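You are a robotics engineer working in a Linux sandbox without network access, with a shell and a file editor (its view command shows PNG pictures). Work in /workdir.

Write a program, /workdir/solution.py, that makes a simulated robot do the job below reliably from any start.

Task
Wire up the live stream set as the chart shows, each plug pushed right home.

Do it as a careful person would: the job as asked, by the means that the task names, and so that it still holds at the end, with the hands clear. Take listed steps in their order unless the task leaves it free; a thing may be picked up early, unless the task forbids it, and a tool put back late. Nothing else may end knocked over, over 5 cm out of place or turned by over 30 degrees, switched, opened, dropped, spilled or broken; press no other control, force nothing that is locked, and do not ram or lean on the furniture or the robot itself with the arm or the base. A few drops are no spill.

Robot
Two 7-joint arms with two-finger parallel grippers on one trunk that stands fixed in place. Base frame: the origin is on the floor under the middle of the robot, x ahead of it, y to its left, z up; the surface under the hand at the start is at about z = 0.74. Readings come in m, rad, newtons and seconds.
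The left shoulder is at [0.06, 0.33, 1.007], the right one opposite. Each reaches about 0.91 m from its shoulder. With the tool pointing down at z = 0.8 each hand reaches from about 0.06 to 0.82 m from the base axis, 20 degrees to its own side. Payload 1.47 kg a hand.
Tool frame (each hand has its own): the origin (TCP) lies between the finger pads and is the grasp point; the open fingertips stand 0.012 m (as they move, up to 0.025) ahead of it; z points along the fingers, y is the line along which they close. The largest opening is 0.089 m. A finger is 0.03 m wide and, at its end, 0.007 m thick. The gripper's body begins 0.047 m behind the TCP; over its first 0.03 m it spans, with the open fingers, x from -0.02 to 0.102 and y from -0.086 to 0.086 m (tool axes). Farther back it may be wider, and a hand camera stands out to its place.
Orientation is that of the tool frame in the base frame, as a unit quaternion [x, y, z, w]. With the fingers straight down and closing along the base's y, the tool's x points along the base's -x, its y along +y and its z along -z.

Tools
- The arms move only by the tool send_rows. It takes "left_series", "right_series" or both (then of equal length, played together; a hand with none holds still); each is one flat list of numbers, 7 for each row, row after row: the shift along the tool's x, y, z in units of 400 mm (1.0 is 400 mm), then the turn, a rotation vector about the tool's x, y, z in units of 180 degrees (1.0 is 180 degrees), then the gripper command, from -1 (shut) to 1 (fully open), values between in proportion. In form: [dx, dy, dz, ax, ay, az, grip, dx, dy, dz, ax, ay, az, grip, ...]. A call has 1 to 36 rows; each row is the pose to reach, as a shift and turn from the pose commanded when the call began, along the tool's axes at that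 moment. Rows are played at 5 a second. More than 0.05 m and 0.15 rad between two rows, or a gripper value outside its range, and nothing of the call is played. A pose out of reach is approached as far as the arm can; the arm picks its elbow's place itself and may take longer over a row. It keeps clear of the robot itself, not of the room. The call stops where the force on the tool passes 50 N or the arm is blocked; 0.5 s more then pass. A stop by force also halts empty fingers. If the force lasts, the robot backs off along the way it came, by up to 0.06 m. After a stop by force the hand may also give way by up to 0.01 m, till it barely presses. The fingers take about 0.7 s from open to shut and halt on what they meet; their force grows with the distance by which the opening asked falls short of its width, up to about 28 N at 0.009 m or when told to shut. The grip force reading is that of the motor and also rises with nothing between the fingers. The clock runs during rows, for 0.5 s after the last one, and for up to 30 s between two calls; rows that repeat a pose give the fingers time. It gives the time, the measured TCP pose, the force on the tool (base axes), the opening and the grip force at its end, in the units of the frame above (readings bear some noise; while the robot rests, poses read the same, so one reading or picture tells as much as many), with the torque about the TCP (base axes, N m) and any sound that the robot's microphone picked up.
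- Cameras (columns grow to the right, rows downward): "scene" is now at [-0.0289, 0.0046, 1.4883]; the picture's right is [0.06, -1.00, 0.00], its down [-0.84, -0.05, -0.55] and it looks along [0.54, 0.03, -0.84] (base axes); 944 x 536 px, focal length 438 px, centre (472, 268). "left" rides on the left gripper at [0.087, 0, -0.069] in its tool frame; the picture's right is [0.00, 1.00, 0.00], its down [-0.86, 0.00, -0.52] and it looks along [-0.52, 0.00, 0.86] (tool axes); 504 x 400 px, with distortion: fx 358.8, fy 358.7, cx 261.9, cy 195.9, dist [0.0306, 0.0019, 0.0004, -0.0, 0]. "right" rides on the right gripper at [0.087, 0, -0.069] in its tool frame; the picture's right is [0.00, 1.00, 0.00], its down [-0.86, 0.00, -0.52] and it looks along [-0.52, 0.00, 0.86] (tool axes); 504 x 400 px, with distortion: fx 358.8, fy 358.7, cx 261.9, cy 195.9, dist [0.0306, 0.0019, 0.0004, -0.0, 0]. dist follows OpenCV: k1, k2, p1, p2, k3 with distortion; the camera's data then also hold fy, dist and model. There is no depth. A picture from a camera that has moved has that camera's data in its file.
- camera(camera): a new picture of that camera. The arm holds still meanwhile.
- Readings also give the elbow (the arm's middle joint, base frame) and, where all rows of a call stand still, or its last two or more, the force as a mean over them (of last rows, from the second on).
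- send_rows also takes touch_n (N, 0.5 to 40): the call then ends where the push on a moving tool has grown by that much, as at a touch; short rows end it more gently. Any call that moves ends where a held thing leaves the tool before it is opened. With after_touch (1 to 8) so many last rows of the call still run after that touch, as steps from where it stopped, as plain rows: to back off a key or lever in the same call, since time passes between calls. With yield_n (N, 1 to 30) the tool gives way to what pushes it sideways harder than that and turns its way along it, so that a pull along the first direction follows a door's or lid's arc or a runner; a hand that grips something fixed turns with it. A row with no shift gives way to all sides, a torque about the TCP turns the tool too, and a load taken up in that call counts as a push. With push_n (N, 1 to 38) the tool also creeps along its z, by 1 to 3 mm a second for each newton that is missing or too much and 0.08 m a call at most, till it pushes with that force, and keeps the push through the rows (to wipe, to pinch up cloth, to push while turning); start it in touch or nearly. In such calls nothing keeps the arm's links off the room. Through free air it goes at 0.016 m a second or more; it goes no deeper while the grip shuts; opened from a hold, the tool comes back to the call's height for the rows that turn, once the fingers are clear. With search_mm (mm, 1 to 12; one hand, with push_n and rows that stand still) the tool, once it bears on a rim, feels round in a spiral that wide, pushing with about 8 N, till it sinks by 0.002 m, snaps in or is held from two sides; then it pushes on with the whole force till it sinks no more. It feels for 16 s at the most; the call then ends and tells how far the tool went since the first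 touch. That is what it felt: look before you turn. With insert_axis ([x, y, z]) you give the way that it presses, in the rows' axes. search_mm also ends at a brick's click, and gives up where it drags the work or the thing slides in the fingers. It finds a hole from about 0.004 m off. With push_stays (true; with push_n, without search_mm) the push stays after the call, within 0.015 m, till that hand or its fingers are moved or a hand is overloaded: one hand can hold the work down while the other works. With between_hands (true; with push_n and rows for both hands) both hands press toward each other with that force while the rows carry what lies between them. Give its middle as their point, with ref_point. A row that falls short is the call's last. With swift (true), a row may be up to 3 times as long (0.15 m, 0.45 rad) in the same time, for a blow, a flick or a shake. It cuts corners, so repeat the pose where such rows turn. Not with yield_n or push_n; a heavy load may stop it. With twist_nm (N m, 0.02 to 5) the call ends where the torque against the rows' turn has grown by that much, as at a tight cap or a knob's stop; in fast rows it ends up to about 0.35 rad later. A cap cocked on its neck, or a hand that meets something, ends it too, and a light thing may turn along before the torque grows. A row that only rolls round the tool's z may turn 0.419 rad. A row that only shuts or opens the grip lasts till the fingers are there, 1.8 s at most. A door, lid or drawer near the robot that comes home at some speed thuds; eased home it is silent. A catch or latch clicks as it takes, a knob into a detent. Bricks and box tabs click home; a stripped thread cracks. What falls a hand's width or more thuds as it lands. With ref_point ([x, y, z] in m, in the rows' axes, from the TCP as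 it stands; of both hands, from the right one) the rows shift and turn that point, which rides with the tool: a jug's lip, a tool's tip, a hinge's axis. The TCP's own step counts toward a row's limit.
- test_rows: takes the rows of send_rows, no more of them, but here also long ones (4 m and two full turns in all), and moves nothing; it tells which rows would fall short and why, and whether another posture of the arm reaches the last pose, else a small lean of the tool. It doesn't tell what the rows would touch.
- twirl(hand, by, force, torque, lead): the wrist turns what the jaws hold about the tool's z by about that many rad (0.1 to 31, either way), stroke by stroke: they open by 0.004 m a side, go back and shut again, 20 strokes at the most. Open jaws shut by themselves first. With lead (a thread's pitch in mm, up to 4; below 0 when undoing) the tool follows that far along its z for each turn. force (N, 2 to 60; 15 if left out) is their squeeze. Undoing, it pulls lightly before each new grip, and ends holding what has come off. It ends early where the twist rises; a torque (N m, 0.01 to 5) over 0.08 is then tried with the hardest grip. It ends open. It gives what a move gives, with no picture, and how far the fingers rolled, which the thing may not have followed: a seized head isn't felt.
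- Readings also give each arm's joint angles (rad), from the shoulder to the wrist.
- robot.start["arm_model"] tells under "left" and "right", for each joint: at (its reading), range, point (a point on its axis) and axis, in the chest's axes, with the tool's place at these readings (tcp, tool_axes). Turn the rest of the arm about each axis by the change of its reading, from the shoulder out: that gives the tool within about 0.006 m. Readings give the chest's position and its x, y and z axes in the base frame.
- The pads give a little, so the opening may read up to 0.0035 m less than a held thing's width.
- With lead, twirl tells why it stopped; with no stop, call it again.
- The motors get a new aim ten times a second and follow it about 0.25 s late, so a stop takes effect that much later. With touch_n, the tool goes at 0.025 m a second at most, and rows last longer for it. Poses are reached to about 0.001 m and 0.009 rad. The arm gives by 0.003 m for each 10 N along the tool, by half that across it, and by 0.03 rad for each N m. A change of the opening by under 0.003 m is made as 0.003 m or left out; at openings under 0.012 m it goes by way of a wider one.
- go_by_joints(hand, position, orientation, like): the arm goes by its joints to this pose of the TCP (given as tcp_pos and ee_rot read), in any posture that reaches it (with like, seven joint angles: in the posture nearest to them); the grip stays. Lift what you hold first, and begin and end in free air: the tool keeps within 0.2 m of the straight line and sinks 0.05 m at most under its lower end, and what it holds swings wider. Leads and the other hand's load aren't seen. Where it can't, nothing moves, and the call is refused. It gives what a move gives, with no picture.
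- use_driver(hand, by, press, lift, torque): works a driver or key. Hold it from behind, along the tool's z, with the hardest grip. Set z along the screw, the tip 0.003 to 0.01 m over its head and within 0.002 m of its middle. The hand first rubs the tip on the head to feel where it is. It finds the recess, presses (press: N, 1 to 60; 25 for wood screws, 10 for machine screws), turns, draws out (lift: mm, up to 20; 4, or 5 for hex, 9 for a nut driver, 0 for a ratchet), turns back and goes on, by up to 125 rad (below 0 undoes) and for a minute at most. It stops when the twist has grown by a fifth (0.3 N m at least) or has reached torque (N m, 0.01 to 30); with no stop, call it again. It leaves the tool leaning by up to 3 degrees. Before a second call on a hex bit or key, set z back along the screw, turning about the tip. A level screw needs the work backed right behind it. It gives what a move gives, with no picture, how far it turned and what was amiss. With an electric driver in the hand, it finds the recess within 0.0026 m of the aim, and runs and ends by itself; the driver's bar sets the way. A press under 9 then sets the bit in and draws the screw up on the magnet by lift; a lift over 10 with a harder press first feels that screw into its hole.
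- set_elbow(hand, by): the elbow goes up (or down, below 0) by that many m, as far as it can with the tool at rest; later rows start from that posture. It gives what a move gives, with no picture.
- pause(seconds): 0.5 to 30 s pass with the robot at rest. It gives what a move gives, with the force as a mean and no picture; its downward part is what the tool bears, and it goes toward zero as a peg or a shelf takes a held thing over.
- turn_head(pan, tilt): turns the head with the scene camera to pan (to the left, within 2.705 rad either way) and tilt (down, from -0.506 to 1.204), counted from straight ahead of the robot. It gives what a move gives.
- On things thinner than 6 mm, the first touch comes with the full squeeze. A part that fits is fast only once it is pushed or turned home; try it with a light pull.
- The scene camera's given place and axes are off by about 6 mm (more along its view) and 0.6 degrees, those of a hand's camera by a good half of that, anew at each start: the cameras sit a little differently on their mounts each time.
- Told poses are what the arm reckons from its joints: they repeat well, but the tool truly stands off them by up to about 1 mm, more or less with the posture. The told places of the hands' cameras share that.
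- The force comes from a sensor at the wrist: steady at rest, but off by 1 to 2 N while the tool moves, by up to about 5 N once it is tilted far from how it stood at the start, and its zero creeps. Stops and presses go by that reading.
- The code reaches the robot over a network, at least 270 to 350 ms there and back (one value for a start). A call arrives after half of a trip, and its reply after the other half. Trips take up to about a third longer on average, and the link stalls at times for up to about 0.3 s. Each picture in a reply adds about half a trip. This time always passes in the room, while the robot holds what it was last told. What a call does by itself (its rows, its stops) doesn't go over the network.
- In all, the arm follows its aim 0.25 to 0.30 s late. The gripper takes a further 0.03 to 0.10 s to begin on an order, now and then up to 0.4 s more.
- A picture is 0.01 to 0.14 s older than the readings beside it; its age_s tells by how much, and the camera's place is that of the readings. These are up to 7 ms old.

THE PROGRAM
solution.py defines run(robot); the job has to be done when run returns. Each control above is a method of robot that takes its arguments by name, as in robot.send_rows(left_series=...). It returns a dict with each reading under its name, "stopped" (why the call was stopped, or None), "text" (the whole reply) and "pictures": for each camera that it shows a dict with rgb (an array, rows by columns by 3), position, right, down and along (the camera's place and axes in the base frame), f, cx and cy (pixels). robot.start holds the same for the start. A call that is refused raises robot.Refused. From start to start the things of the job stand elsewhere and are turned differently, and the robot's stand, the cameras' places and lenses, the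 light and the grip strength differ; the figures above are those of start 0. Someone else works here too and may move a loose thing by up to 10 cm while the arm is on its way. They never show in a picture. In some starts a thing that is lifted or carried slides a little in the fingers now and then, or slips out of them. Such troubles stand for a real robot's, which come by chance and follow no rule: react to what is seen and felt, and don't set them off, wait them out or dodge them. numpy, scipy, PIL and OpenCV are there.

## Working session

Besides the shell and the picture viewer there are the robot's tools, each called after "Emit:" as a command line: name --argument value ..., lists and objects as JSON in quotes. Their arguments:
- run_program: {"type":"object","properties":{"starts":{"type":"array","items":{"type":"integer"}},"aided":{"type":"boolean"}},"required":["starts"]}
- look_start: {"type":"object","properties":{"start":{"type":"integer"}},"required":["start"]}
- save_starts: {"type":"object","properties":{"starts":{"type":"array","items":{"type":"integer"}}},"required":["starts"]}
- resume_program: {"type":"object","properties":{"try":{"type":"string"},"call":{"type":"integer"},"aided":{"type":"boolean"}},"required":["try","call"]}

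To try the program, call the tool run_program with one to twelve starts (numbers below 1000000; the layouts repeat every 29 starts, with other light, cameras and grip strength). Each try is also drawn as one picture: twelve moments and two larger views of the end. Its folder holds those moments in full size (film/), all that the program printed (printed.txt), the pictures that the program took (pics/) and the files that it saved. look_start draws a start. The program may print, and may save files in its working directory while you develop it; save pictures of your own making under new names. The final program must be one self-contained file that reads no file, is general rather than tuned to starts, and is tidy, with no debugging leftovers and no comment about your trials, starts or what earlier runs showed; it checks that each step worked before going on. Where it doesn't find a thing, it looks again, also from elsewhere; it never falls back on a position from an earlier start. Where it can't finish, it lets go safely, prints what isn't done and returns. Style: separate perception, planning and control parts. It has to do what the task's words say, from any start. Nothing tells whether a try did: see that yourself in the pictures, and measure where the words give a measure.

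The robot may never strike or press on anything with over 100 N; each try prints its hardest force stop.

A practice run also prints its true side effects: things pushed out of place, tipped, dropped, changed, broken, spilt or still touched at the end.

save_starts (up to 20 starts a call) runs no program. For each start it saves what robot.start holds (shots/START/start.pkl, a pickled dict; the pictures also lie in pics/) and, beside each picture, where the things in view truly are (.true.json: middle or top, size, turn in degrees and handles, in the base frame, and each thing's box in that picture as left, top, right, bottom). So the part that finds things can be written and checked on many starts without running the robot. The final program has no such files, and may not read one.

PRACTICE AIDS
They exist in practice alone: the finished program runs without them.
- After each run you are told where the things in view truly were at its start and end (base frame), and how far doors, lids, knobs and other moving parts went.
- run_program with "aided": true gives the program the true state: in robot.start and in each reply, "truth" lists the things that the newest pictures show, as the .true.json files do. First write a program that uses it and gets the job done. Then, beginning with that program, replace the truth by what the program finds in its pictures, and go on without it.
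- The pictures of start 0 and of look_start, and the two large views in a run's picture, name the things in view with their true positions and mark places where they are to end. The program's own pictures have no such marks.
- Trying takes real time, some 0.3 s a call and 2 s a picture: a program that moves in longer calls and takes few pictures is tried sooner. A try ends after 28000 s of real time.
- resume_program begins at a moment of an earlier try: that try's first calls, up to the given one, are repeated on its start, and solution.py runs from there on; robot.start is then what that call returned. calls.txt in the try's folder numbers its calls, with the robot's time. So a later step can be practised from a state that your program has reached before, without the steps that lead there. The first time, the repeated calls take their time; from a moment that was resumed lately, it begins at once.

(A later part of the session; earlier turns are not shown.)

```bash
cd /workdir; cat src/p2_devices.py
```

```text
# =============================================================================
# Perception: devices
# =============================================================================

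DRAWING_STEP = 0.25 * MM
DRAWING_HEIGHTS = (74 * MM, -6 * MM)
SEARCH_YAWS = np.arange(-30, 31, 10) * DEG


@lru_cache(maxsize=None)
def lettering(text, bold):
    sheet = Image.new("L", (60 * len(text) + 40, 100))
    ImageDraw.Draw(sheet).text((10, 5), text, fill=255, font=ImageFont.load_default(64), stroke_width=2 * bold)
    return np.asarray(sheet.crop(sheet.getbbox()), np.float32) / 255


def front_grid(kind, step, margin):
    """Places on a drawing of a device's front: to the right of its middle, and above the table."""
    count = int((kind.width / 2 + margin) / step)
    return np.meshgrid(np.arange(-count, count + 1) * step, np.arange(*DRAWING_HEIGHTS, -step))


@lru_cache(maxsize=None)
def front_drawing(kind, step, blur, margin):
    """How a device's front looks, in colours relative to the table top."""
    right, height = front_grid(kind, DRAWING_STEP, margin)
    colour = np.array(kind.colour)
    ink = 0.8 if colour.max() < 0.4 else 0.2
    drawing = np.ones(right.shape + (3,)) * colour

    def paint(cover, shade):
        drawing[:] += cover[..., None] * (shade - drawing)

    def write(text, bold, middle, level, size):
        letters = lettering(text, bold)
        column = ((right - middle) / (size[0] * MM) + 0.5) * letters.shape[1] - 0.5
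        row = ((level - height) / (size[1] * MM) + 0.5) * letters.shape[0] - 0.5
        paint(map_coordinates(letters, [row, column], order=1), ink)

    paint(height > FRONT_TOP, 1.2 * colour)
    paint((height < FRONT_BOTTOM) | (abs(right) > kind.width / 2 - 1 * MM), 0.7)
    write(kind.name.upper(), False, 0.0, NAME_HEIGHT, (kind.name_width_mm, 7.8))
    for socket in kind.sockets:
        across, up = abs(right - socket.offset), abs(height - SOCKET_HEIGHT)
        half = np.array([socket.kind.pin_width, socket.kind.pin_height]) / 2 + HOLE_MARGIN
        write(socket.label, True, socket.offset, LABEL_HEIGHT, socket.label_size)
        paint((across < PLATE_SIZE[0] / 2) & (up < PLATE_SIZE[1] / 2), 0.78 if min(colour) > 0.8 else 0.88)
        paint(np.hypot(across, up) < half[0] if socket.kind.is_round else (across < half[0]) & (up < half[1]), 0.12)
    drawing = cv2.GaussianBlur(drawing.astype(np.float32), (0, 0), blur / DRAWING_STEP)
    wanted_right, wanted_height = front_grid(kind, step, margin)
    pixels = np.stack([wanted_right - right[0, 0], height[0, 0] - wanted_height], axis=-1) / DRAWING_STEP
    return cv2.remap(drawing, pixels.astype(np.float32), None, cv2.INTER_LINEAR, borderMode=cv2.BORDER_REPLICATE)


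def detail(image, scale):
    """An image less its slow shading."""
    return image - cv2.GaussianBlur(image, (0, 0), scale)


def likeness(image, pattern):
    """Correlation with a pattern at each place, marked down where the image is much fainter than the pattern."""
    rows, columns = pattern.shape
    pattern = pattern - pattern.mean()
    product = cv2.matchTemplate(image, pattern, cv2.TM_CCORR) / pattern.size
    power = cv2.boxFilter(image * image, -1, (columns, rows), anchor=(0, 0))[:len(product), :product.shape[1]]
    return product / (pattern.std() * np.sqrt(power + 0.1 * pattern.var()))


def search_front(view, kind, middle, reach, yaws, step):
    """The best matches (score, device) for a front within reach (ahead, sideways) of a place."""
    image = view.rgb
    pixel = np.linalg.norm(np.r_[middle, TABLE_Z] - view.pose.pos) / view.focal[0]
    drawing = front_drawing(kind, step, round(max(0.9 * pixel, 0.6 * step), 4), -3 * MM)
    if step > 1.5 * pixel:
        image = cv2.GaussianBlur(image, (0, 0), 0.5 * step / pixel)
    tint, pattern = drawing.mean(axis=(0, 1)), detail(drawing.mean(axis=2), 8 * MM / step)
    spare = int(16 * MM / step)
    count = int((reach[1] + kind.width / 2) / step)
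    right, height = np.meshgrid(np.arange(-count, count + 1) * step,
                                DRAWING_HEIGHTS[0] - np.arange(-spare, len(drawing) + spare) * step)
    rows, columns = drawing.shape[:2]
    matches = []
    for yaw in yaws:
        depth_reach = reach[0] + reach[1] * abs(np.sin(yaw))
        for ahead in np.arange(-depth_reach, depth_reach + 0.01, 0.02):
            plane = Device(kind, *(middle + ahead * heading(yaw)[:2]), yaw)
            strip = view.sample(image, plane.front_point(right, height))
            score = likeness(detail(strip.mean(axis=2), 8 * MM / step), pattern)
            seen = cv2.boxFilter(strip, -1, (columns, rows), anchor=(0, 0))[:score.shape[0], :score.shape[1]]
            ratio = np.log((seen + 0.02) / (tint + 0.02))
            score -= 3 * ratio.std(axis=2) + 0.5 * np.maximum(abs(ratio.mean(axis=2)) - 0.25, 0)
            row, column = np.unravel_index(score.argmax(), score.shape)
            point = plane.front_point(right[0, column + columns // 2], SOCKET_HEIGHT + (spare - row) * step)
            x, y, _ = view.at_height(point, TABLE_Z + SOCKET_HEIGHT)
            if abs(x - middle[0]) < reach[0] + 0.02:
                matches.append((float(score[row, column]), Device(kind, x, y, yaw)))
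    matches.sort(key=lambda match: -match[0])
    distinct = []
    for score, device in matches:
        if all(np.hypot(device.x - other.x, device.y - other.y) > 0.04 for _, other in distinct):
            distinct.append((score, device))
    return distinct[:3]


def find_devices(view):
    """The rough poses of the devices that a view of the whole table shows, by name."""
    choices = [[match for match in search_front(view, kind, np.array([0.64, 0.0]), (0.16, 0.62), SEARCH_YAWS, 2.5 * MM)
                if match[0] > 0.15] + [(0.0, None)] for kind in DEVICES.values()]

    def merit(matches):
        found = [device for _, device in matches if device]
        overlap = any(np.hypot(a.x - b.x, a.y - b.y) < 0.4 * (a.kind.width + b.kind.width)
                      for a, b in permutations(found, 2))
        return -1.0 if overlap else sum(score for score, _ in matches)
    return {device.kind.name: device for _, device in max(product(*choices), key=merit) if device}


def scene_correction(view, rough, exact):
    """The change to a camera's pose that makes it see the devices where they were measured."""
    seen, true = (np.array([devices[name].front_point(0.0, SOCKET_HEIGHT) for name in rough])
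                  for devices in (rough, exact))
    return robust_fit(lambda trial: (view.project(true, view.pose.nudged(trial)) - view.project(seen)).ravel(),
                      np.zeros(6), np.r_[[6 * MM] * 3, [0.6 * DEG] * 3], noise=1.0)


@dataclass(frozen=True)
class Mark:
    """A patch of a front that can be matched; its precision (across, up) is in mm."""
    name: str
    place: tuple
    half_size: tuple
    precision: tuple
    mix: tuple = (1.0, 1.0, 1.0)


def front_marks(kind):
    marks = []
    for socket in kind.sockets:
        marks.append(Mark(socket.label, (socket.offset, SOCKET_HEIGHT),
                          (socket.kind.pin_width / 2 + 3.5 * MM, 6.5 * MM), (0.1, 0.12)))
        marks.append(Mark("label " + socket.label, (socket.offset, LABEL_HEIGHT),
                          (socket.label_size[0] / 2 * MM + 2 * MM, 7 * MM), (0.5, 0.3)))
    quarter = kind.name_width_mm / 4 * MM
    hue = tuple(np.subtract(kind.colour, np.mean(kind.colour)))
    for side in (-1, 1):
        marks.append(Mark(f"name {side}", (side * quarter, NAME_HEIGHT), (quarter + 1 * MM, 5.5 * MM), (2.0, 0.25)))
        if np.linalg.norm(hue) > 0.1:
            marks.append(Mark(f"corner {side}", (side * (kind.width / 2 - 3 * MM), FRONT_BOTTOM + 3 * MM),
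                              (8 * MM, 8 * MM), (1.0, 0.5), hue))
    return marks


def partial_likeness(image, seen, pattern, known):
    """Correlation with a pattern at each place, over the pixels that both show; 0 where too few do."""
    image, pattern = image - image.mean(), pattern - pattern[known > 0].mean()

    def total(values, weights):
        return cv2.matchTemplate(values * seen, weights * known, cv2.TM_CCORR)
    count = total(1, 1) + 1e-6
    image_mean, pattern_mean = total(image, 1) / count, total(1, pattern) / count
    image_power = total(image ** 2, 1) / count - image_mean ** 2
    pattern_power = total(1, pattern ** 2) / count - pattern_mean ** 2
    product = total(image, pattern) / count - image_mean * pattern_mean
    enough = (count > 0.35 * known.sum()) & (pattern_power > 0.5 * pattern[known > 0].var())
    return enough * product / np.sqrt(np.maximum(image_power * pattern_power, 1e-14))


def best_shift(score, least):
    """How far (across, down) from the middle of a map its peak is, or None if that is weak or at the rim."""
    row, column = np.unravel_index(score.argmax(), score.shape)
    rows, columns = score.shape
    if score[row, column] < least or not (0 < row < rows - 1 and 0 < column < columns - 1):
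        return None
    return np.array([column - columns // 2 + peak_offset(score[row, column - 1:column + 2]),
                     row - rows // 2 + peak_offset(score[row - 1:row + 2, column])])


def bare(view, points):
    """1 at the points that neither a finger nor a lead hides, else 0."""
    unhidden = cv2.erode(view.unhidden * (view.any_lead() < 0.45), np.ones((3, 3)))
    return np.floor(view.sample(unhidden, points) + 0.01)


def match_marks(view, device, reach):
    """Where the marks of a front are really seen: (mark, a point on its sight line)."""
    step = 0.5 * MM
    pixel = np.linalg.norm(device.front_point(0.0, SOCKET_HEIGHT) - view.pose.pos) / view.focal[0]
    drawing = front_drawing(device.kind, step, round(max(1.1 * pixel, 0.4 * MM), 4), 6 * MM)
    right, height = front_grid(device.kind, step, 6 * MM)
    spare = int(reach / step)
    found = []
    for mark in front_marks(device.kind):
        columns = np.flatnonzero(abs(right[0] - mark.place[0]) <= mark.half_size[0])
        rows = np.flatnonzero(abs(height[:, 0] - mark.place[1]) <= mark.half_size[1])
        points = device.front_point(*np.meshgrid(
            right[0, columns[0]] + np.arange(-spare, len(columns) + spare) * step,
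            height[rows[0], 0] - np.arange(-spare, len(rows) + spare) * step))
        mix = np.float32(mark.mix)
        pattern = drawing[np.ix_(rows, columns)] @ mix
        shift = best_shift(partial_likeness(view.sample(view.rgb, points) @ mix, bare(view, points),
                                            pattern, np.ones_like(pattern)), 0.6)
        if shift is not None:
            found.append((mark, device.front_point(*(mark.place + shift * step * [1, -1]))))
    return found


def peak_offset(values):
    bend = values[0] - 2 * values[1] + values[2]
    return float(0.5 * (values[0] - values[2]) / bend) if bend < -1e-9 else 0.0


def refine_front(view, device, reaches=(8 * MM, 4 * MM, 2.5 * MM), yaw_spread=8 * DEG):
    """The exact pose of a front from a near view, and the names of the marks that agree with it.

    The device is None when too little of the front is recognised.
    """
    first = np.array([device.x, device.y, device.yaw])
    for reach in reaches:
        found = match_marks(view, device, reach)
        if len(found) < 2:
            return None, set()
        rays = np.array([point for _, point in found]) - view.pose.pos
        places = np.array([mark.place for mark, _ in found])
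        precision = np.array([mark.precision for mark, _ in found])

        def misses(trial):
            plane = Pose(np.r_[trial[:2], TABLE_Z], turn(trial[2]))
            eye, ray = plane.to_inner(view.pose.pos), rays @ plane.axes
            hits = eye - ray * eye[0] / ray[:, :1]
            return (hits[:, 1:] * [-1, 1] - places) / MM

        pose = np.array([device.x, device.y, device.yaw])
        for slack in (reach / MM / 4, 0.0):
            pose = robust_fit(lambda trial: (misses(trial) / (precision + slack)).ravel(), pose,
                              np.array([0.02, 0.02, yaw_spread]), noise=1.0, expected=first)
        device = Device(device.kind, *pose)
    agreeing = {mark.name for (mark, _), miss in zip(found, abs(misses(pose)) - 2 * precision) if miss.max() < 0.6}
    return (device, agreeing) if len(agreeing) >= 2 else (None, set())


def measure_device(view, expected, reach):
    """The exact pose of a device that a near view shows within reach of where it is expected, or None."""
    device, marks = refine_front(view, expected)
    if len(marks) < 3:
        matches = search_front(view, expected.kind, np.array([expected.x, expected.y]), (reach, reach),
                               expected.yaw + SEARCH_YAWS[1:-1] * 0.7, 1.5 * MM)
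        if matches and matches[0][0] > 0.15:
            device, marks = refine_front(view, matches[0][1])
    return device if len(marks) >= 3 else None


def front_creep(before, now, device, label, leftward):
    """How far a socket has moved over the table between two near views, or None if that can't be seen.

    Lettering repeats itself, so it is only looked for about as far leftward as the plug in it has gone.
    """
    step, across, down, offset = 0.5 * MM, 9, 24, device.kind.socket(label).offset
    half, left = device.kind.width / 2 + 2 * MM, heading(device.yaw + np.pi / 2)
    columns = np.arange(max(-half, offset - 0.06) / step - across, min(half, offset + 0.06) / step + across)
    rows = np.arange(FRONT_TOP / step + down, -down, -1)
    points = device.front_point(*np.meshgrid(columns * step, rows * step))
    inner, points = points[down:-down, across:-across], points + leftward * left
    known = cv2.erode(bare(before, inner), np.ones((5, 5)))
    if known.mean() < 0.05:
        return None
    score = partial_likeness(now.sample(detail(now.grey, 6), points), cv2.erode(bare(now, points), np.ones((5, 5))),
                             before.sample(detail(before.grey, 6), inner), known)
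    shift = best_shift(score, 0.5)
    trace("  creep", round(float(score.max()), 2), round(float(known.mean()), 2))
    if shift is None:
        return None
    middle = inner[known > 0].mean(axis=0)
    seen = middle + (leftward - step * shift[0]) * left - step * shift[1] * UP
    return now.at_height(seen, middle[2]) - middle


def has_moved(before, now, device):
    """Whether two views from the same place differ over much of a device."""
    points = device.frame.to_outer(np.vstack([box_points(box.T, [count] * 3)
                                              for box, count in zip(device.boxes, (7, 4, 4))]))
    change = abs(cv2.GaussianBlur(now.rgb - before.rgb, (0, 0), 2.5)).max(axis=2)
    share = np.mean(read_pixels(change, now.project(points)) > 0.15)
    trace("  changed", device.kind.name, round(share, 2))
    return share > 0.15
```

```bash
cd /workdir; cat src/p3_plugs.py
```

```text
# =============================================================================
# Perception: leads and plugs
# =============================================================================

@dataclass(frozen=True, eq=False)
class Plug:
    lead: str
    kind: PlugKind
    pose: Pose

    @property
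    def middle(self):
        return self.pose.to_outer([-self.kind.length / 2, 0.0, 0.0])

    @property
    def tail(self):
        return self.pose.to_outer([-self.kind.length - SLEEVE_LENGTH, 0.0, 0.0])

    def at(self, pose):
        return Plug(self.lead, self.kind, pose)

    def corners(self, margin):
        """The corners of a box about its body and sleeve."""
        kind = self.kind
        half = np.array([kind.width, kind.height]) / 2 + margin
        return self.pose.to_outer(box_corners((-kind.length - SLEEVE_LENGTH, margin), *zip(-half, half)))


@lru_cache(maxsize=None)
def plug_pattern(kind, yaw, step):
    """Weights for a plug seen from above, centred on its body: positive on it, negative around it."""
    local = table_grid((0, 0), [kind.length / 2 + 20 * MM] * 2, step, 0.0) @ turn(yaw)
    along, across = local[..., 0], abs(local[..., 1])
    beside, beyond = across - kind.width / 2, abs(along) - kind.length / 2
    body = (beside < -0.5 * MM) & (beyond < -0.5 * MM)
    tail = (along < 0) & (beyond > 0) & (beyond < 18 * MM)
    parts = ((body, 0.42), (tail & (across < 1.6 * MM), 0.08),
             ((beyond < 0) & (beside > 1.5 * MM) & (beside < 5 * MM), -0.22),
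             (tail & (beyond > 4 * MM) & (across > 5 * MM) & (across < 9 * MM), -0.12),
             ((along > 0) & (beyond > 4 * MM) & (beyond < 14 * MM) & (across < 5 * MM), -0.16))
    return sum(part * weight / part.sum() for part, weight in parts).astype(np.float32)


def search_plugs(view, lead, kind, middle, reach, step):
    """Plugs of one lead and kind that lie within reach of a place: (score, plug). A clear plug scores near 1."""
    grid = table_grid(middle, np.add(reach, 0.03), step, TABLE_Z + kind.height / 2)
    own = np.clip(view.sample(view.cover[lead], grid) / 0.3 - 1, -1, 1)
    others = view.sample(view.any_lead(but=lead), grid)
    known = (view.sample(view.unhidden, grid) > 0.5) & ((others < 0.3) | (own > 0))
    signs = np.where(known, own, -0.2).astype(np.float32)
    yaws = np.arange(-180, 180, 10) * DEG
    scores = np.array([cv2.filter2D(signs, -1, plug_pattern(kind, yaw, step)) for yaw in yaws])
    best = scores.max(axis=0)
    found = []
    while best.max() > 0.4 and len(found) < 4:
        place = np.unravel_index(best.argmax(), best.shape)
        around = scores[(slice(None), *place)]
        index = around.argmax()
        yaw = yaws[index] + 10 * DEG * peak_offset(around.take([index - 1, index, index + 1], mode="wrap"))
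        found.append((float(best[place]), Plug(lead, kind, Pose(grid[place], turn(yaw)).ahead(kind.length / 2))))
        for taken in (grid[place], grid[place] - 0.015 * heading(yaw)):
            best[np.linalg.norm(grid - taken, axis=-1) < 0.018] = 0
    return found


def find_plugs(view, lead, kinds, middle, reach, step):
    """The plugs of a lead that lie within reach of a place, each as the kind that suits it best; best first."""
    matches = [match for kind in kinds for match in search_plugs(view, lead, kind, middle, reach, step)]
    distinct = []
    for score, plug in sorted(matches, key=lambda match: -match[0]):
        if all(np.linalg.norm(plug.middle - other.middle) > 0.02 for _, other in distinct):
            distinct.append((score, plug))
    return distinct


def crowding(view, plug):
    """The share of the room for the fingers at a plug that other leads take up."""
    room = plug.pose.to_outer(table_grid((-0.018, 0.0), (0.019, plug.kind.width / 2 + 0.011), 1.5 * MM, 0.0))
    return float(np.mean(view.sample(view.any_lead(but=plug.lead), room) > 0.25))


@lru_cache(maxsize=None)
def plug_parts(kind):
    """The body and the sleeve as convex shapes: (corners, radius of the rounding about them)."""
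    angles = np.arange(24) * np.pi / 12

    def ring(x, radius):
        return np.c_[np.full(24, x), radius * np.cos(angles), radius * np.sin(angles)]

    ends = (-kind.rounding, kind.rounding - kind.length)
    half_width, half_height = kind.width / 2 - kind.rounding, kind.height / 2 - kind.rounding
    if kind.is_round:
        body = np.vstack([ring(x, half_width) for x in ends])
    else:
        body = np.array([(x, y * half_width, z * half_height) for x in ends for y in (-1, 1) for z in (-1, 1)])
    sleeve = np.vstack([ring(-kind.length, SLEEVE_RADII[0]), ring(-kind.length - SLEEVE_LENGTH, SLEEVE_RADII[1])])
    return (body, kind.rounding), (sleeve, 0.0)


def plug_outline(view, kind, pose):
    """Points along a plug's outline: their place in the plug, the way out in the picture, and the rounding in pixels."""
    points, outward, rounding = [], [], []
    for corners, radius in plug_parts(kind):
        pixels = view.project(pose.to_outer(corners)).astype(np.float32)
        hull = cv2.convexHull(pixels, returnPoints=False).ravel()
        for a, b in zip(hull, np.roll(hull, -1)):
            side = pixels[b] - pixels[a]
            count = int(np.clip(np.linalg.norm(side) / 3, 1, 12))
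            points += [corners[a] + (corners[b] - corners[a]) * (i + 0.5) / count for i in range(count)]
            outward += [unit(np.array([side[1], -side[0]]))] * count
            rounding += [radius] * count
    depth = view.pose.to_inner(pose.to_outer(points))[:, 2]
    return np.array(points), np.array(outward), np.array(rounding) * view.focal[0] / depth


def fit_plug(views, plug, spread_mm, spread_deg, reaches=(8, 4, 2.5)):
    """A plug as its outline in some views places it, and the share of the outline that fits in the worst.

    The spreads tell how far it may be from where it is expected, along and about its own axes.
    """
    lead, kind, expected = plug.lead, plug.kind, plug.pose
    change = np.zeros(7)                 # the last unknown is how much blur swells the outline
    spread = np.r_[np.multiply(spread_mm, MM), np.multiply(spread_deg, DEG), 0.3]
    for reach in reaches:
        pose, traced = expected.nudged(change[:6]), []
        for view in views:
            points, outward, rounding = plug_outline(view, kind, pose)
            pixels = view.project(pose.to_outer(points)) + rounding[:, None] * outward
            edges, rise = find_edges(-cv2.GaussianBlur(view.tint[lead], (0, 0), 0.7), pixels, outward, reach)
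            inside, outside = (read_pixels(view.cover[lead], edges + side * outward) for side in (-2.5, 3))
            clear = view.sees(edges, 4) & (rise > 0.01) & (inside > 0.5) & (outside < 0.5)
            traced.append((view, points[clear], outward[clear],
                           edges[clear] - (rounding[:, None] * outward)[clear], len(points)))

        def misses_by_view(trial):
            pose = expected.nudged(trial[:6])
            return [((view.project(pose.to_outer(points)) - edges) * outward).sum(axis=1) + trial[6]
                    for view, points, outward, edges, _ in traced]
        change = robust_fit(lambda trial: np.concatenate(misses_by_view(trial)), change, spread, noise=reach / 5)
    fitting = min(np.sum(abs(misses) < 1.0) / count for misses, (*_, count) in zip(misses_by_view(change), traced))
    return plug.at(expected.nudged(change[:6])), fitting


def measure_plug(views, rough, kinds):
    """A loose plug from some near views, or None. One that nearly lies flat is taken to do so."""
    fits = []
    for kind in kinds:
        flat = Pose(np.r_[rough.middle[:2], TABLE_Z + kind.height / 2], turn(rough.pose.yaw)).ahead(kind.length / 2)
        lying, _ = fit_plug(views, Plug(rough.lead, kind, flat), (4, 4, 0.01), (0.01, 0.01, 10))
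        free, fitting = fit_plug(views, lying, (4, 4, 4), (0.01 if kind.is_round else 8, 10, 10))
        change = lying.pose.change_to(free.pose)
        trace("  measure", kind.name, round(fitting, 2), mm(free.middle - lying.middle), deg(change[3:]))
        is_flat = free.middle[2] - lying.middle[2] < 2.2 * MM and abs(change[4]) < 5.5 * DEG
        fits.append((fitting, lying if is_flat else free))
    fitting, plug = max(fits, key=lambda fit: fit[0])
    return plug if fitting > 0.25 else None


def lead_votes(view, plug):
    """For each lead, 1 where a view shows it, -1 where it plainly isn't, and 0 where it may be hidden.

    The plug itself doesn't count as a part of its lead.
    """
    own = np.zeros(view.grey.shape, np.uint8)
    for corners, radius in plug_parts(plug.kind):
        outline = cv2.convexHull(view.project(plug.pose.to_outer(corners)).round().astype(np.int32))
        cv2.fillConvexPoly(own, outline, 1)
        cv2.polylines(own, [outline], True, 1, thickness=7 + int(4 * radius / MM))
    empty = (view.any_lead() < 0.45) & (own == 0)
    return {lead: (np.float32((cover > 0.45) & ((own == 0) | (lead != plug.lead))) - empty) * view.unhidden
            for lead, cover in view.cover.items()}


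def cord_tops(views, plug, reach):
    """For each lead, points on the upper side of its cord about a plug: where the views agree that it is."""
    votes = [lead_votes(view, plug) for view in views]
    grid = table_grid(plug.middle, (reach, reach), 1 * MM, TABLE_Z)
    heights = {lead: np.zeros(grid.shape[:2]) for lead in LEAD_COLOURS}
    for height in np.arange(2, 40, 2.5) * MM:
        pixels = [np.clip(view.project(grid + height * UP), -9, 9999).astype(np.float32) for view in views]
        for lead in LEAD_COLOURS:
            cast = np.array([cv2.remap(vote[lead], at, None, cv2.INTER_LINEAR) for vote, at in zip(votes, pixels)])
            agreed = (cast.min(axis=0) > -0.5) & ((cast > 0.5).sum(axis=0) >= (1 if height < 3 * MM else 2))
            heights[lead][agreed] = height
    return {lead: (grid + top[..., None] * UP)[top > 0] for lead, top in heights.items()}


def follow_cord(plug, tops):
    """Poses along a plug's own cord, each pointing toward the plug, for as far as the cord is seen."""
    place, way, poses, lost = plug.tail, -heading(plug.pose.yaw), [], 0
    while lost < 4 and len(poses) < 20:
        ahead = place + 9 * MM * way
        near = tops[np.linalg.norm((tops - ahead)[:, :2], axis=1) < 7 * MM]
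        lost = 0 if len(near) > 15 else lost + 1
        if not lost:
            ahead = near.mean(axis=0)
            way = unit(way + unit((ahead - place) * [1, 1, 0]))
            poses.append(Pose(np.r_[ahead[:2], TABLE_Z], turn(np.arctan2(-way[1], -way[0]))))
        place = ahead
    return poses


def measure_held(view, expected, pitch_spread_deg):
    """A plug between the fingers, or None. One view can't tell its height from its place, so the height is kept."""
    plug, fitting = fit_plug([view], expected, (3, 0.3, 0.05), (0.01, pitch_spread_deg, 1))
    trace("  held", round(fitting, 2), mm(expected.pose.change_to(plug.pose)[:3]), deg(expected.pose.change_to(plug.pose)[3:]))
    return plug if fitting > 0.2 else None


def measure_gap(view, seated, expected_gap, least_fitting):
    """How far a plug in a socket is from being home, or None if too little of its outline is seen there."""
    plug, fitting = fit_plug([view], seated.at(seated.pose.ahead(-expected_gap)), (3, 1, 0.2), (1, 3, 2))
    trace("  gap fit", round(fitting, 2), mm(seated.pose.change_to(plug.pose)[:3]), deg(seated.pose.change_to(plug.pose)[3:]))
    return -seated.pose.to_inner(plug.pose.pos)[0] if fitting > least_fitting else None
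```

```bash
cd /workdir; cat src/p4_planning.py
```

```text
# =============================================================================
# Planning
#
# A hand's pose has its origin at the TCP, x where a held plug points and z up the wrist.
# =============================================================================

TRAVEL_Z = TABLE_Z + 0.082 + FINGER_LENGTH       # the finger ends then pass over the devices' bases
CAMERA_IN_HAND = np.array([-0.087, 0.0, 0.069])
PLUG_LOOKS = ((-0.125, 0.0, 0.19), (-0.055, 0.045, 0.18), (-0.055, -0.045, 0.18))    # of the camera, from a plug
LEANS = (0.0, 8 * DEG, 15 * DEG)                 # leaning the fingers forward lengthens the reach
TILTS = (-5 * DEG, 30 * DEG)                     # how far a hand may follow a plug that points up or down
SKEWS = np.array([0, 10, -10, 20, -20, 30, -30]) * DEG      # of the fingers, against a plug
FIRM_SETBACKS = (5 * MM, 8 * MM, 11 * MM)        # of the fingers' front edges, behind a plug's shoulder
LOOSE_SETBACKS = tuple(np.array([0, -6, -12, -18, 17, 23, 29]) * MM)
TAUT_SPAN = 0.22                                 # between sockets farther apart, a cord has little slack
HAND_MARGIN = 5 * MM                             # the least room between the two hands
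AIM_OFFSETS = np.array([(0, 0), (0, 1.5), (0, -1.5), (1.5, 0), (-1.5, 0), (0, 3), (1.8, 1.8), (-1.8, 1.8),
                        (1.8, -1.8), (-1.8, -1.8)]) * MM


def hand_for(place):
    return "left" if place[1] > 0 else "right"


def level_hand(place, yaw=0.0):
    return Pose(np.array(place, float), turn(yaw))


def parking_pose(hand):
    return level_hand([0.30, 0.50 * SIDE[hand], 0.98], 65 * DEG * SIDE[hand])


def raised(pose):
    return pose.shifted(UP * max(TRAVEL_Z - pose.pos[2], 0.0))


@lru_cache(maxsize=None)
def hand_points(opening):
    """Points on the outside of a hand: its fingers, its body, its camera and its wrist."""
    fingers = [box_points(box, (4, 2, 3)) * MM * [-1, side, 1] + [0, side * opening / 2, -FINGER_LENGTH]
               for box in FINGER_BOXES for side in (1, -1)]
    half_width = max(0.042 + opening / 2, 0.052)
    body = box_points(((-0.02, 0.02), (-half_width, half_width), (0.047, 0.12)), (3, 9, 6))
    camera = box_points(((-0.11, -0.07), (-0.016, 0.016), (0.055, 0.1)), (4, 3, 4))
    strut = np.linspace((-0.1, 0.0, 0.11), (-0.045, 0.0, 0.135), 5)
    wrist = [np.interp(height, (0.08, 0.16), (0.035, 0.047)) * heading(yaw) + height * UP
             for yaw in np.arange(18) * 20 * DEG for height in np.linspace(0.08, 0.3, 12)]
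    return np.vstack([*fingers, body, camera, strut, wrist])


def clearance(pose, opening, devices):
    points = pose.to_outer(hand_points(round(opening, 3)))
    return min((device.distance(points) for device in devices), default=np.inf)


def kept_clear(pose, devices):
    """A pose, drawn back toward the robot as far as it takes to keep the open hand off the devices."""
    while clearance(pose, MAX_OPENING, devices) < 8 * MM:
        pose = pose.shifted([-5 * MM, 0.0, 0.0])
    return pose


def hand_angles(hand, pose):
    """Yaw, pitch and roll, with the yaw in the range that this wrist can turn through."""
    angles = Rotation.from_matrix(pose.axes).as_euler("ZYX")
    middle = 80 * DEG * SIDE[hand]
    return np.r_[middle + wrap(angles[0] - middle), angles[1:]]


def interpolate(hand, poses, step, turn_step=0.12):
    """The poses after the first, with as many between them as the steps call for."""
    path = []
    for start, end in zip(poses, poses[1:]):
        first, shift = hand_angles(hand, start), end.pos - start.pos
        swing = hand_angles(hand, end) - first
        count = int(max(np.linalg.norm(shift) / step, np.linalg.norm(swing) / turn_step)) + 1
        path += [Pose(start.pos + share * shift, turn(*(first + share * swing)))
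                 for share in np.arange(1, count + 1) / count]
    return path


def route(hand, start, goal, devices):
    """Waypoints: up, across in front of the devices, and down."""
    across = interpolate(hand, [raised(start), raised(goal)], 0.038, 0.115)[:-1]
    return [raised(start), *(kept_clear(pose, devices) for pose in across), raised(goal), goal]


def plug_look_pose(place, offset, devices):
    camera = np.r_[place[:2], TABLE_Z] + offset
    return kept_clear(level_hand(camera - CAMERA_IN_HAND), devices)


def front_look_pose(place, yaw, distance, devices):
    """Where an open hand sees a front from, a distance before a place on it."""
    return kept_clear(raised(level_hand(place, yaw).ahead(-distance)), devices)


def pair_up(links, plugs, devices):
    """Give each of a lead's loose plugs one of its empty sockets, so that the cord needn't cross itself."""
    count = min(len(links), len(plugs))

    def travel(order):
        return sum(np.sum((devices[link.device].seat(link.label).pos - plug.middle) ** 2)
                   for link, plug in zip(order, plugs))
    return list(zip(min(permutations(links, count), key=travel), plugs))


def cord_course(first, second):
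    """About where the cord comes to lie between two plugs: a curve that leaves both straight back."""
    share = np.linspace(0, 1, 40)[:, None]
    for pull in np.arange(0.02, 0.3, 0.01):
        a, b, c, d = first.tail, first.tail - pull * first.pose.axes[:, 0], second.tail - pull * second.pose.axes[:, 0], second.tail
        course = (1 - share) ** 3 * a + 3 * share * (1 - share) * ((1 - share) * b + share * c) + share ** 3 * d
        if np.linalg.norm(np.diff(course, axis=0), axis=1).sum() > CORD_LENGTH:
            break
    return course


def burying(first, second, loose):
    """About how many loose plugs of other leads the cord between two plugs would come to cover."""
    course = cord_course(first, second)
    distances = [np.linalg.norm((course - plug.middle)[:, :2], axis=1).min() for plug in loose if plug.lead != first.lead]
    return float(np.exp(-(np.array(distances) / 0.028) ** 2).sum())


def fencing(first, second, errands):
    """How badly the cord between two plugs would hinder others by hanging taut across them, from 0 to 1.

    The errands are pairs of a loose plug and the seat that it belongs in. It is worst for one that has to get out.
    """
    right, left = sorted((first.pose.pos[1], second.pose.pos[1]))
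    fenced = [0.5 if right < seat.pos[1] < left else 1.0 for plug, seat in errands
              if plug.lead != first.lead and right - 0.03 < plug.middle[1] < left + 0.03]
    return max(fenced, default=0.0) if left - right > TAUT_SPAN else 0.0


@dataclass(frozen=True, eq=False)
class Grasp:
    pose: Pose               # of the hand
    opening: float           # with which the fingers go down
    hold: Pose               # the plug in the hand's frame, once the fingers have squared it up
    cost: float
    free: bool               # no other cord is in the fingers' way
    firm: bool               # fit to push the plug home with

    def hand_at(self, plug_pose):
        return plug_pose @ self.hold.inverse()


def finger_room(cords, width, needed):
    """The best gap for one finger beside a thing: (cost, gap, whether no cord is in its way).

    The cords are points seen from the middle of the fingers' ends, with y toward this finger. A lead that is off
    the table is held by a socket, and pressing on it would lever its plug out: the cost of that is infinite.
    """
    along, out, height = abs(cords[:, 0]), cords[:, 1] - width / 2, cords[:, 2]
    options = []
    for spare, cost in ((5 * MM, 0.0), (3.5 * MM, 0.3), (2.5 * MM, 0.8), (1.7 * MM, 1.5)):
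        gap = needed + spare
        at_end = (along < FINGER_WIDTH / 2 + 1.5 * MM) & (out < gap + FINGER_THICKNESS + 1.5 * MM)
        at_joint = (along < 9 * MM) & (out < gap + 16 * MM) & (height > 10 * MM)
        blocking = height[(at_end | at_joint) & (out > -width / 2) & (height > -1.5 * MM)]
        harmful = np.sum(blocking > 16 * MM) >= 5
        options.append((np.inf if harmful else cost + 0.5 * len(blocking), gap, len(blocking) < 5))
    return min(options)


def pinch(ends, width, skew, cords, lead):
    """How the fingers fit about a piece of a lead: (the hand's pose, its opening, a cost, whether they are free)."""
    own = ends.to_inner(cords[lead])
    local = np.vstack([own[abs(own[:, 1]) > width / 2 + 3 * MM],
                       *(ends.to_inner(points) for other, points in cords.items() if other != lead)])
    needed = FINGER_WIDTH / 2 * np.tan(abs(skew)) + width / 2 * (1 / np.cos(skew) - 1)
    (left_cost, left, left_free), (right_cost, right, right_free) = (
        finger_room(local * [1, side, 1], width, needed) for side in (1, -1))
    pose = ends.ahead(0.0, (left - right) / 2, FINGER_LENGTH)
    return pose, width + left + right, left_cost + right_cost, left_free and right_free


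def body_grasps(plug, cords, lean):
    """All ways to take a plug by its body. The hand tilts with a plug that doesn't lie level."""
    pitch = -np.arcsin(plug.pose.axes[2, 0])
    tilt = np.clip(pitch, *TILTS)
    for skew, setback, lift in product(SKEWS, FIRM_SETBACKS + LOOSE_SETBACKS, (1.5 * MM, 4.8 * MM)):
        behind = setback + FINGER_WIDTH / 2
        spot = Pose(plug.pose.to_outer([-behind, 0.0, 0.0]), turn(plug.pose.yaw + skew, tilt - lean))
        lowest = TABLE_Z + lift + abs(np.sin(tilt - lean)) * FINGER_WIDTH / 2
        depth = min((spot.pos[2] - lowest) / np.cos(tilt - lean), 6.5 * MM)      # of the fingers' ends, past its axis
        if depth > (0.5 * MM if plug.kind.is_round else -1.5 * MM):
            ends = spot.ahead(0.0, 0.0, -depth)
            pose, opening, cost, free = pinch(ends, plug.kind.width, skew, cords, plug.lead)
            hold = ends.ahead(0.0, 0.0, FINGER_LENGTH).inverse() @ Pose(spot.pos, turn(ends.yaw, pitch)).ahead(behind)
            cost += abs(skew) / (8 * DEG) + abs(setback - FIRM_SETBACKS[0]) / (4 * MM) + lift / (1.5 * MM)
            held = min(depth / np.tan(lean + 0.01) if plug.kind.is_round else np.inf, FINGER_WIDTH / 2)
            held += min(plug.kind.length - behind, FINGER_WIDTH / 2)
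            firm = free and setback in FIRM_SETBACKS and abs(pitch - tilt) < 10 * DEG and held > 9 * MM
            yield Grasp(pose, opening, hold, cost, free, firm)


def cord_grasps(plug, cords):
    """All ways to take a plug by its cord, which is reckoned to pull straight."""
    pieces = follow_cord(plug, cords[plug.lead])
    steps = np.diff([pose.pos[:2] for pose in (plug.pose, *pieces)], axis=0)
    for piece, behind in list(zip(pieces, np.cumsum(np.linalg.norm(steps, axis=1))))[1:]:
        pose, opening, cost, free = pinch(piece.ahead(0.0, 0.0, 0.5 * MM), CORD_WIDTH + 3 * MM, 0.0, cords, plug.lead)
        hold = level_hand([behind, 0.0, plug.kind.height / 2 - FINGER_LENGTH])
        yield Grasp(pose, opening, hold, cost + (behind - plug.kind.length / 2) / (6 * MM), free, False)


def shortlist(grasps, devices):
    """The best of some grasps for each turn of the wrist, as far as they keep off the devices; best first."""
    chosen = []
    for grasp in sorted(grasps, key=lambda grasp: (not grasp.free, grasp.cost)):
        if (grasp.cost < np.inf and all(abs(wrap(grasp.pose.yaw - other.pose.yaw)) > 8 * DEG for other in chosen)
                and clearance(grasp.pose, grasp.opening, devices) > 3 * MM):
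            chosen.append(grasp)
    return chosen


def firm_grasps(plug, cords, devices, lean):
    return shortlist((grasp for grasp in body_grasps(plug, cords, lean) if grasp.firm), devices)


def loose_grasps(plug, cords, devices, by_cord):
    """Ways to take a plug that will do to move it, with the hand either way round."""
    grasps = [*cord_grasps(plug, cords), *(() if by_cord else body_grasps(plug, cords, 0.0))]
    about = Pose(np.zeros(3), turn(np.pi))
    grasps += [replace(grasp, pose=grasp.pose @ about, hold=about @ grasp.hold, cost=grasp.cost + 4) for grasp in grasps]
    return shortlist((replace(grasp, firm=False) for grasp in grasps), devices)


def socket_grasp(kind, plug_pose, lean):
    """The way to take a plug that sticks in its socket."""
    ends = plug_pose.ahead(-FIRM_SETBACKS[0] - FINGER_WIDTH / 2, 0.0, -5 * MM).pos
    pose = Pose(ends, turn(plug_pose.yaw, -lean)).ahead(0.0, 0.0, FINGER_LENGTH)
    return Grasp(pose, kind.width + 0.012, pose.inverse() @ plug_pose, 0.0, True, True)


def resting_places(view, plug, grasp, seat, devices, anchor=None):
    """Poses for a held plug on a free part of the table, pointing at its socket; best first.

    The anchor is the lead's other plug, if that sits in a socket and mustn't be tugged at.
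    """
    hand = grasp.hold.inverse().pos
    tether = CORD_LENGTH - 0.02 - max(abs(hand[0]) - plug.kind.length - SLEEVE_LENGTH, 0.0)
    room = np.vstack([table_grid(middle, reach, 2 * MM, 0.0)
                      for middle, reach in (((-0.015, 0.0), (0.033, 0.028)), (hand, (0.02, 0.028)))])
    others, places = view.any_lead(but=plug.lead), []
    for ahead, left in product(np.arange(0.04, 0.23, 0.02), np.arange(-0.10, 0.101, 0.02)):
        spot = seat.ahead(-plug.kind.pin_length - ahead, left).pos
        pose = Pose(np.r_[spot[:2], TABLE_Z + plug.kind.height / 2], seat.axes)
        points = pose.to_outer(room)
        slack = anchor is None or np.linalg.norm(raised(grasp.hand_at(pose)).pos - anchor.tail) < tether
        if slack and min(device.distance(points) for device in devices) > 0.015:
            taken = np.mean([view.sample(others, points + height * UP) > 0.25 for height in (0.0, 0.02)])
            places.append((np.hypot(ahead - 0.07, left) + 5 * taken, pose))
    return [pose for _, pose in sorted(places, key=lambda place: place[0])]


def over_table(pose):
    """A hand's pose at the height where its fingers just clear the table, also once they have opened a little."""
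    return pose.shifted((TABLE_Z + 3 * MM - pose.to_outer(hand_points(0.02))[:, 2].min()) * UP)


def spare_reach(hand, pose):
    """About how much farther than to this pose an arm can stretch, from where its wrist would be."""
    x, y, z = pose.to_inner(SHOULDER[hand]) - 0.247 * UP
    return 0.635 - np.hypot(np.hypot(x, y) - 0.076, z)


def pressing_poses(hand, device, label):
    """Ways to set the shut fingers on a device's top, leaning in from the hand's own side: (cost, pose).

    The nearer they are to the line on which the plug is pushed, the less the device can swing round.
    """
    kind, fingers = device.kind, hand_points(0.0)[hand_points(0.0)[:, 2] < -0.02]
    edge = kind.width / 2 - 10 * MM
    spots = box_points(((10 * MM, kind.depth - 0.02), (-edge, edge), (FRONT_TOP, FRONT_TOP)), (5, 7, 1))
    for bearing, lean, spin in product((90, 100, 110, 120, 130), (25, 40, 55, 62, 70), range(0, 151, 15)):
        tilt = Rotation.from_rotvec(lean * DEG * heading((bearing * SIDE[hand] + 90) * DEG))
        axes = tilt.as_matrix() @ turn(spin * DEG * SIDE[hand])
        ends = fingers @ axes.T
        lowest = ends[ends[:, 2] < ends[:, 2].min() + 2 * MM].mean(axis=0)
        for spot in spots:
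            off_line = abs(spot[1] + kind.socket(label).offset)
            pose = Pose(device.frame.to_outer(spot) - lowest, axes)
            spare = spare_reach(hand, pose)
            if spare > 0:
                yield (off_line / 0.04 + abs(spot[0] - kind.depth / 2) / 0.06 + lean / 60 + spin / 180
                       + max(0.035 - spare, 0.0) / (8 * MM)), pose


def waiting_pose(hand, device, devices):
    """Where a hand waits that is to hold a device: before the row, well to its own side of the other hand."""
    aside = max(device.y * SIDE[hand] + 0.32, 0.0)
    return level_hand([min(other.x for other in devices) - 0.10, aside * SIDE[hand], 0.90], 45 * DEG * SIDE[hand])


def approaches(hand, start, pose):
    """Ways to a pose on a device: from the start to a place before it, one beside it, one just over it, and onto it."""
    hover = pose.shifted(0.012 * UP)
    for beside in (hover.shifted([-0.02, 0.05 * SIDE[hand], 0.013]), hover.ahead(0.0, 0.0, 0.07)):
        yield [start, beside.shifted([-0.08, 0.0, 0.015]), beside, hover, pose]


def steadying_ways(hand, start, device, label, devices, other_hand):
    """Ways to poses in which a hand can hold a device down, clear of the points of the other hand; best first."""
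    neighbours, other_hand = [other for other in devices if other is not device], KDTree(other_hand)

    def room(pose):
        return other_hand.query(pose.to_outer(hand_points(0.0)), distance_upper_bound=0.05)[0].min()

    def fits(pose):
        points = pose.to_outer(hand_points(0.0))
        return (points[:, 2].min() > TABLE_Z + 0.055 and points[:, 0].max() < device.x + device.kind.depth
                and device.distance(points + 6 * MM * UP) > 4.5 * MM and clearance(pose, 0.0, neighbours) > 0.012)

    def is_free(way):
        return all(room(step) > HAND_MARGIN and clearance(step, 0.0, devices) > 6 * MM
                   for step in interpolate(hand, way[:-1], 0.015))
    options = [(cost + max(0.03 - room(pose), 0.0) / (6 * MM), pose)
               for cost, pose in pressing_poses(hand, device, label) if fits(pose) and room(pose) > HAND_MARGIN]
    offered = []
    for _, pose in sorted(options, key=lambda option: option[0]):
        if all(np.linalg.norm(pose.change_to(other)[3:]) > 12 * DEG for other in offered):
            for way in islice(filter(is_free, approaches(hand, start, pose)), 1):
                offered.append(pose)
                yield way


def arm_give(hand, place):
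    """How far an arm gives for each newton, as a matrix: most in the direction in which it swings sideways."""
    reach = place - SHOULDER[hand]
    axes = turn(np.arctan2(reach[1], reach[0]))
    return axes @ np.diag([0.42, 0.85, 0.3]) @ axes.T * MM


@dataclass(frozen=True)
class Effort:
    """How a plug is pushed."""
    forces: tuple            # the next one is used after each stroke that gains little
    bearing: float           # a downward force on the plug, with which its device clings better to the table
    rocking: float           # as a share of the full swing
    creep: float             # how far the device may give way


GENTLE = Effort((9.0, 11.0), 0.0, 1.0, 0.8 * MM)
BEARING_DOWN = Effort((11.0, 14.0, 17.0, 20.0), 12.0, 1.0, 3 * MM)
STEADIED = Effort((14.0, 18.0, 22.0, 26.0, 26.0), 0.0, 0.5, 5 * MM)
UNSTEADIED = Effort((11.0, 14.0, 17.0), 12.0, 1.0, 8 * MM)


def stroke(kind, start, load, advance, swings, rocking):
    """Poses of a plug that is pushed on while it is rocked, which eases it in before its device slides away.

    The push builds up at once by the load (a shift), and goes on evenly by the advance.
    """
    swing = rocking * np.array([0.195, 0.0, 0.0] if kind.is_round else [0.0, 0.06, 0.0])
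    pivot, rows = 3.5 * MM, 8 * swings
    return [start.shifted(load * min(row / 3, 1.0)).ahead(pivot + advance * row / rows)
            .nudged(np.r_[0.0, 0.0, 0.0, swing * np.sin(row * np.pi / 4)]).ahead(-pivot)
            for row in range(1, rows + 1)]


def rocked_poses(kind, plug_pose, rocking=1.0):
    """The farthest poses that pushing a plug home calls for."""
    return stroke(kind, plug_pose.ahead(8 * MM), 0.0, 0.0, 1, rocking)[1::4]


def has_entered(kind, gap):
    return gap < kind.pin_length - 1.5 * MM


def stays_in(kind, gap):
    return gap < kind.pin_length - 4.5 * MM
```

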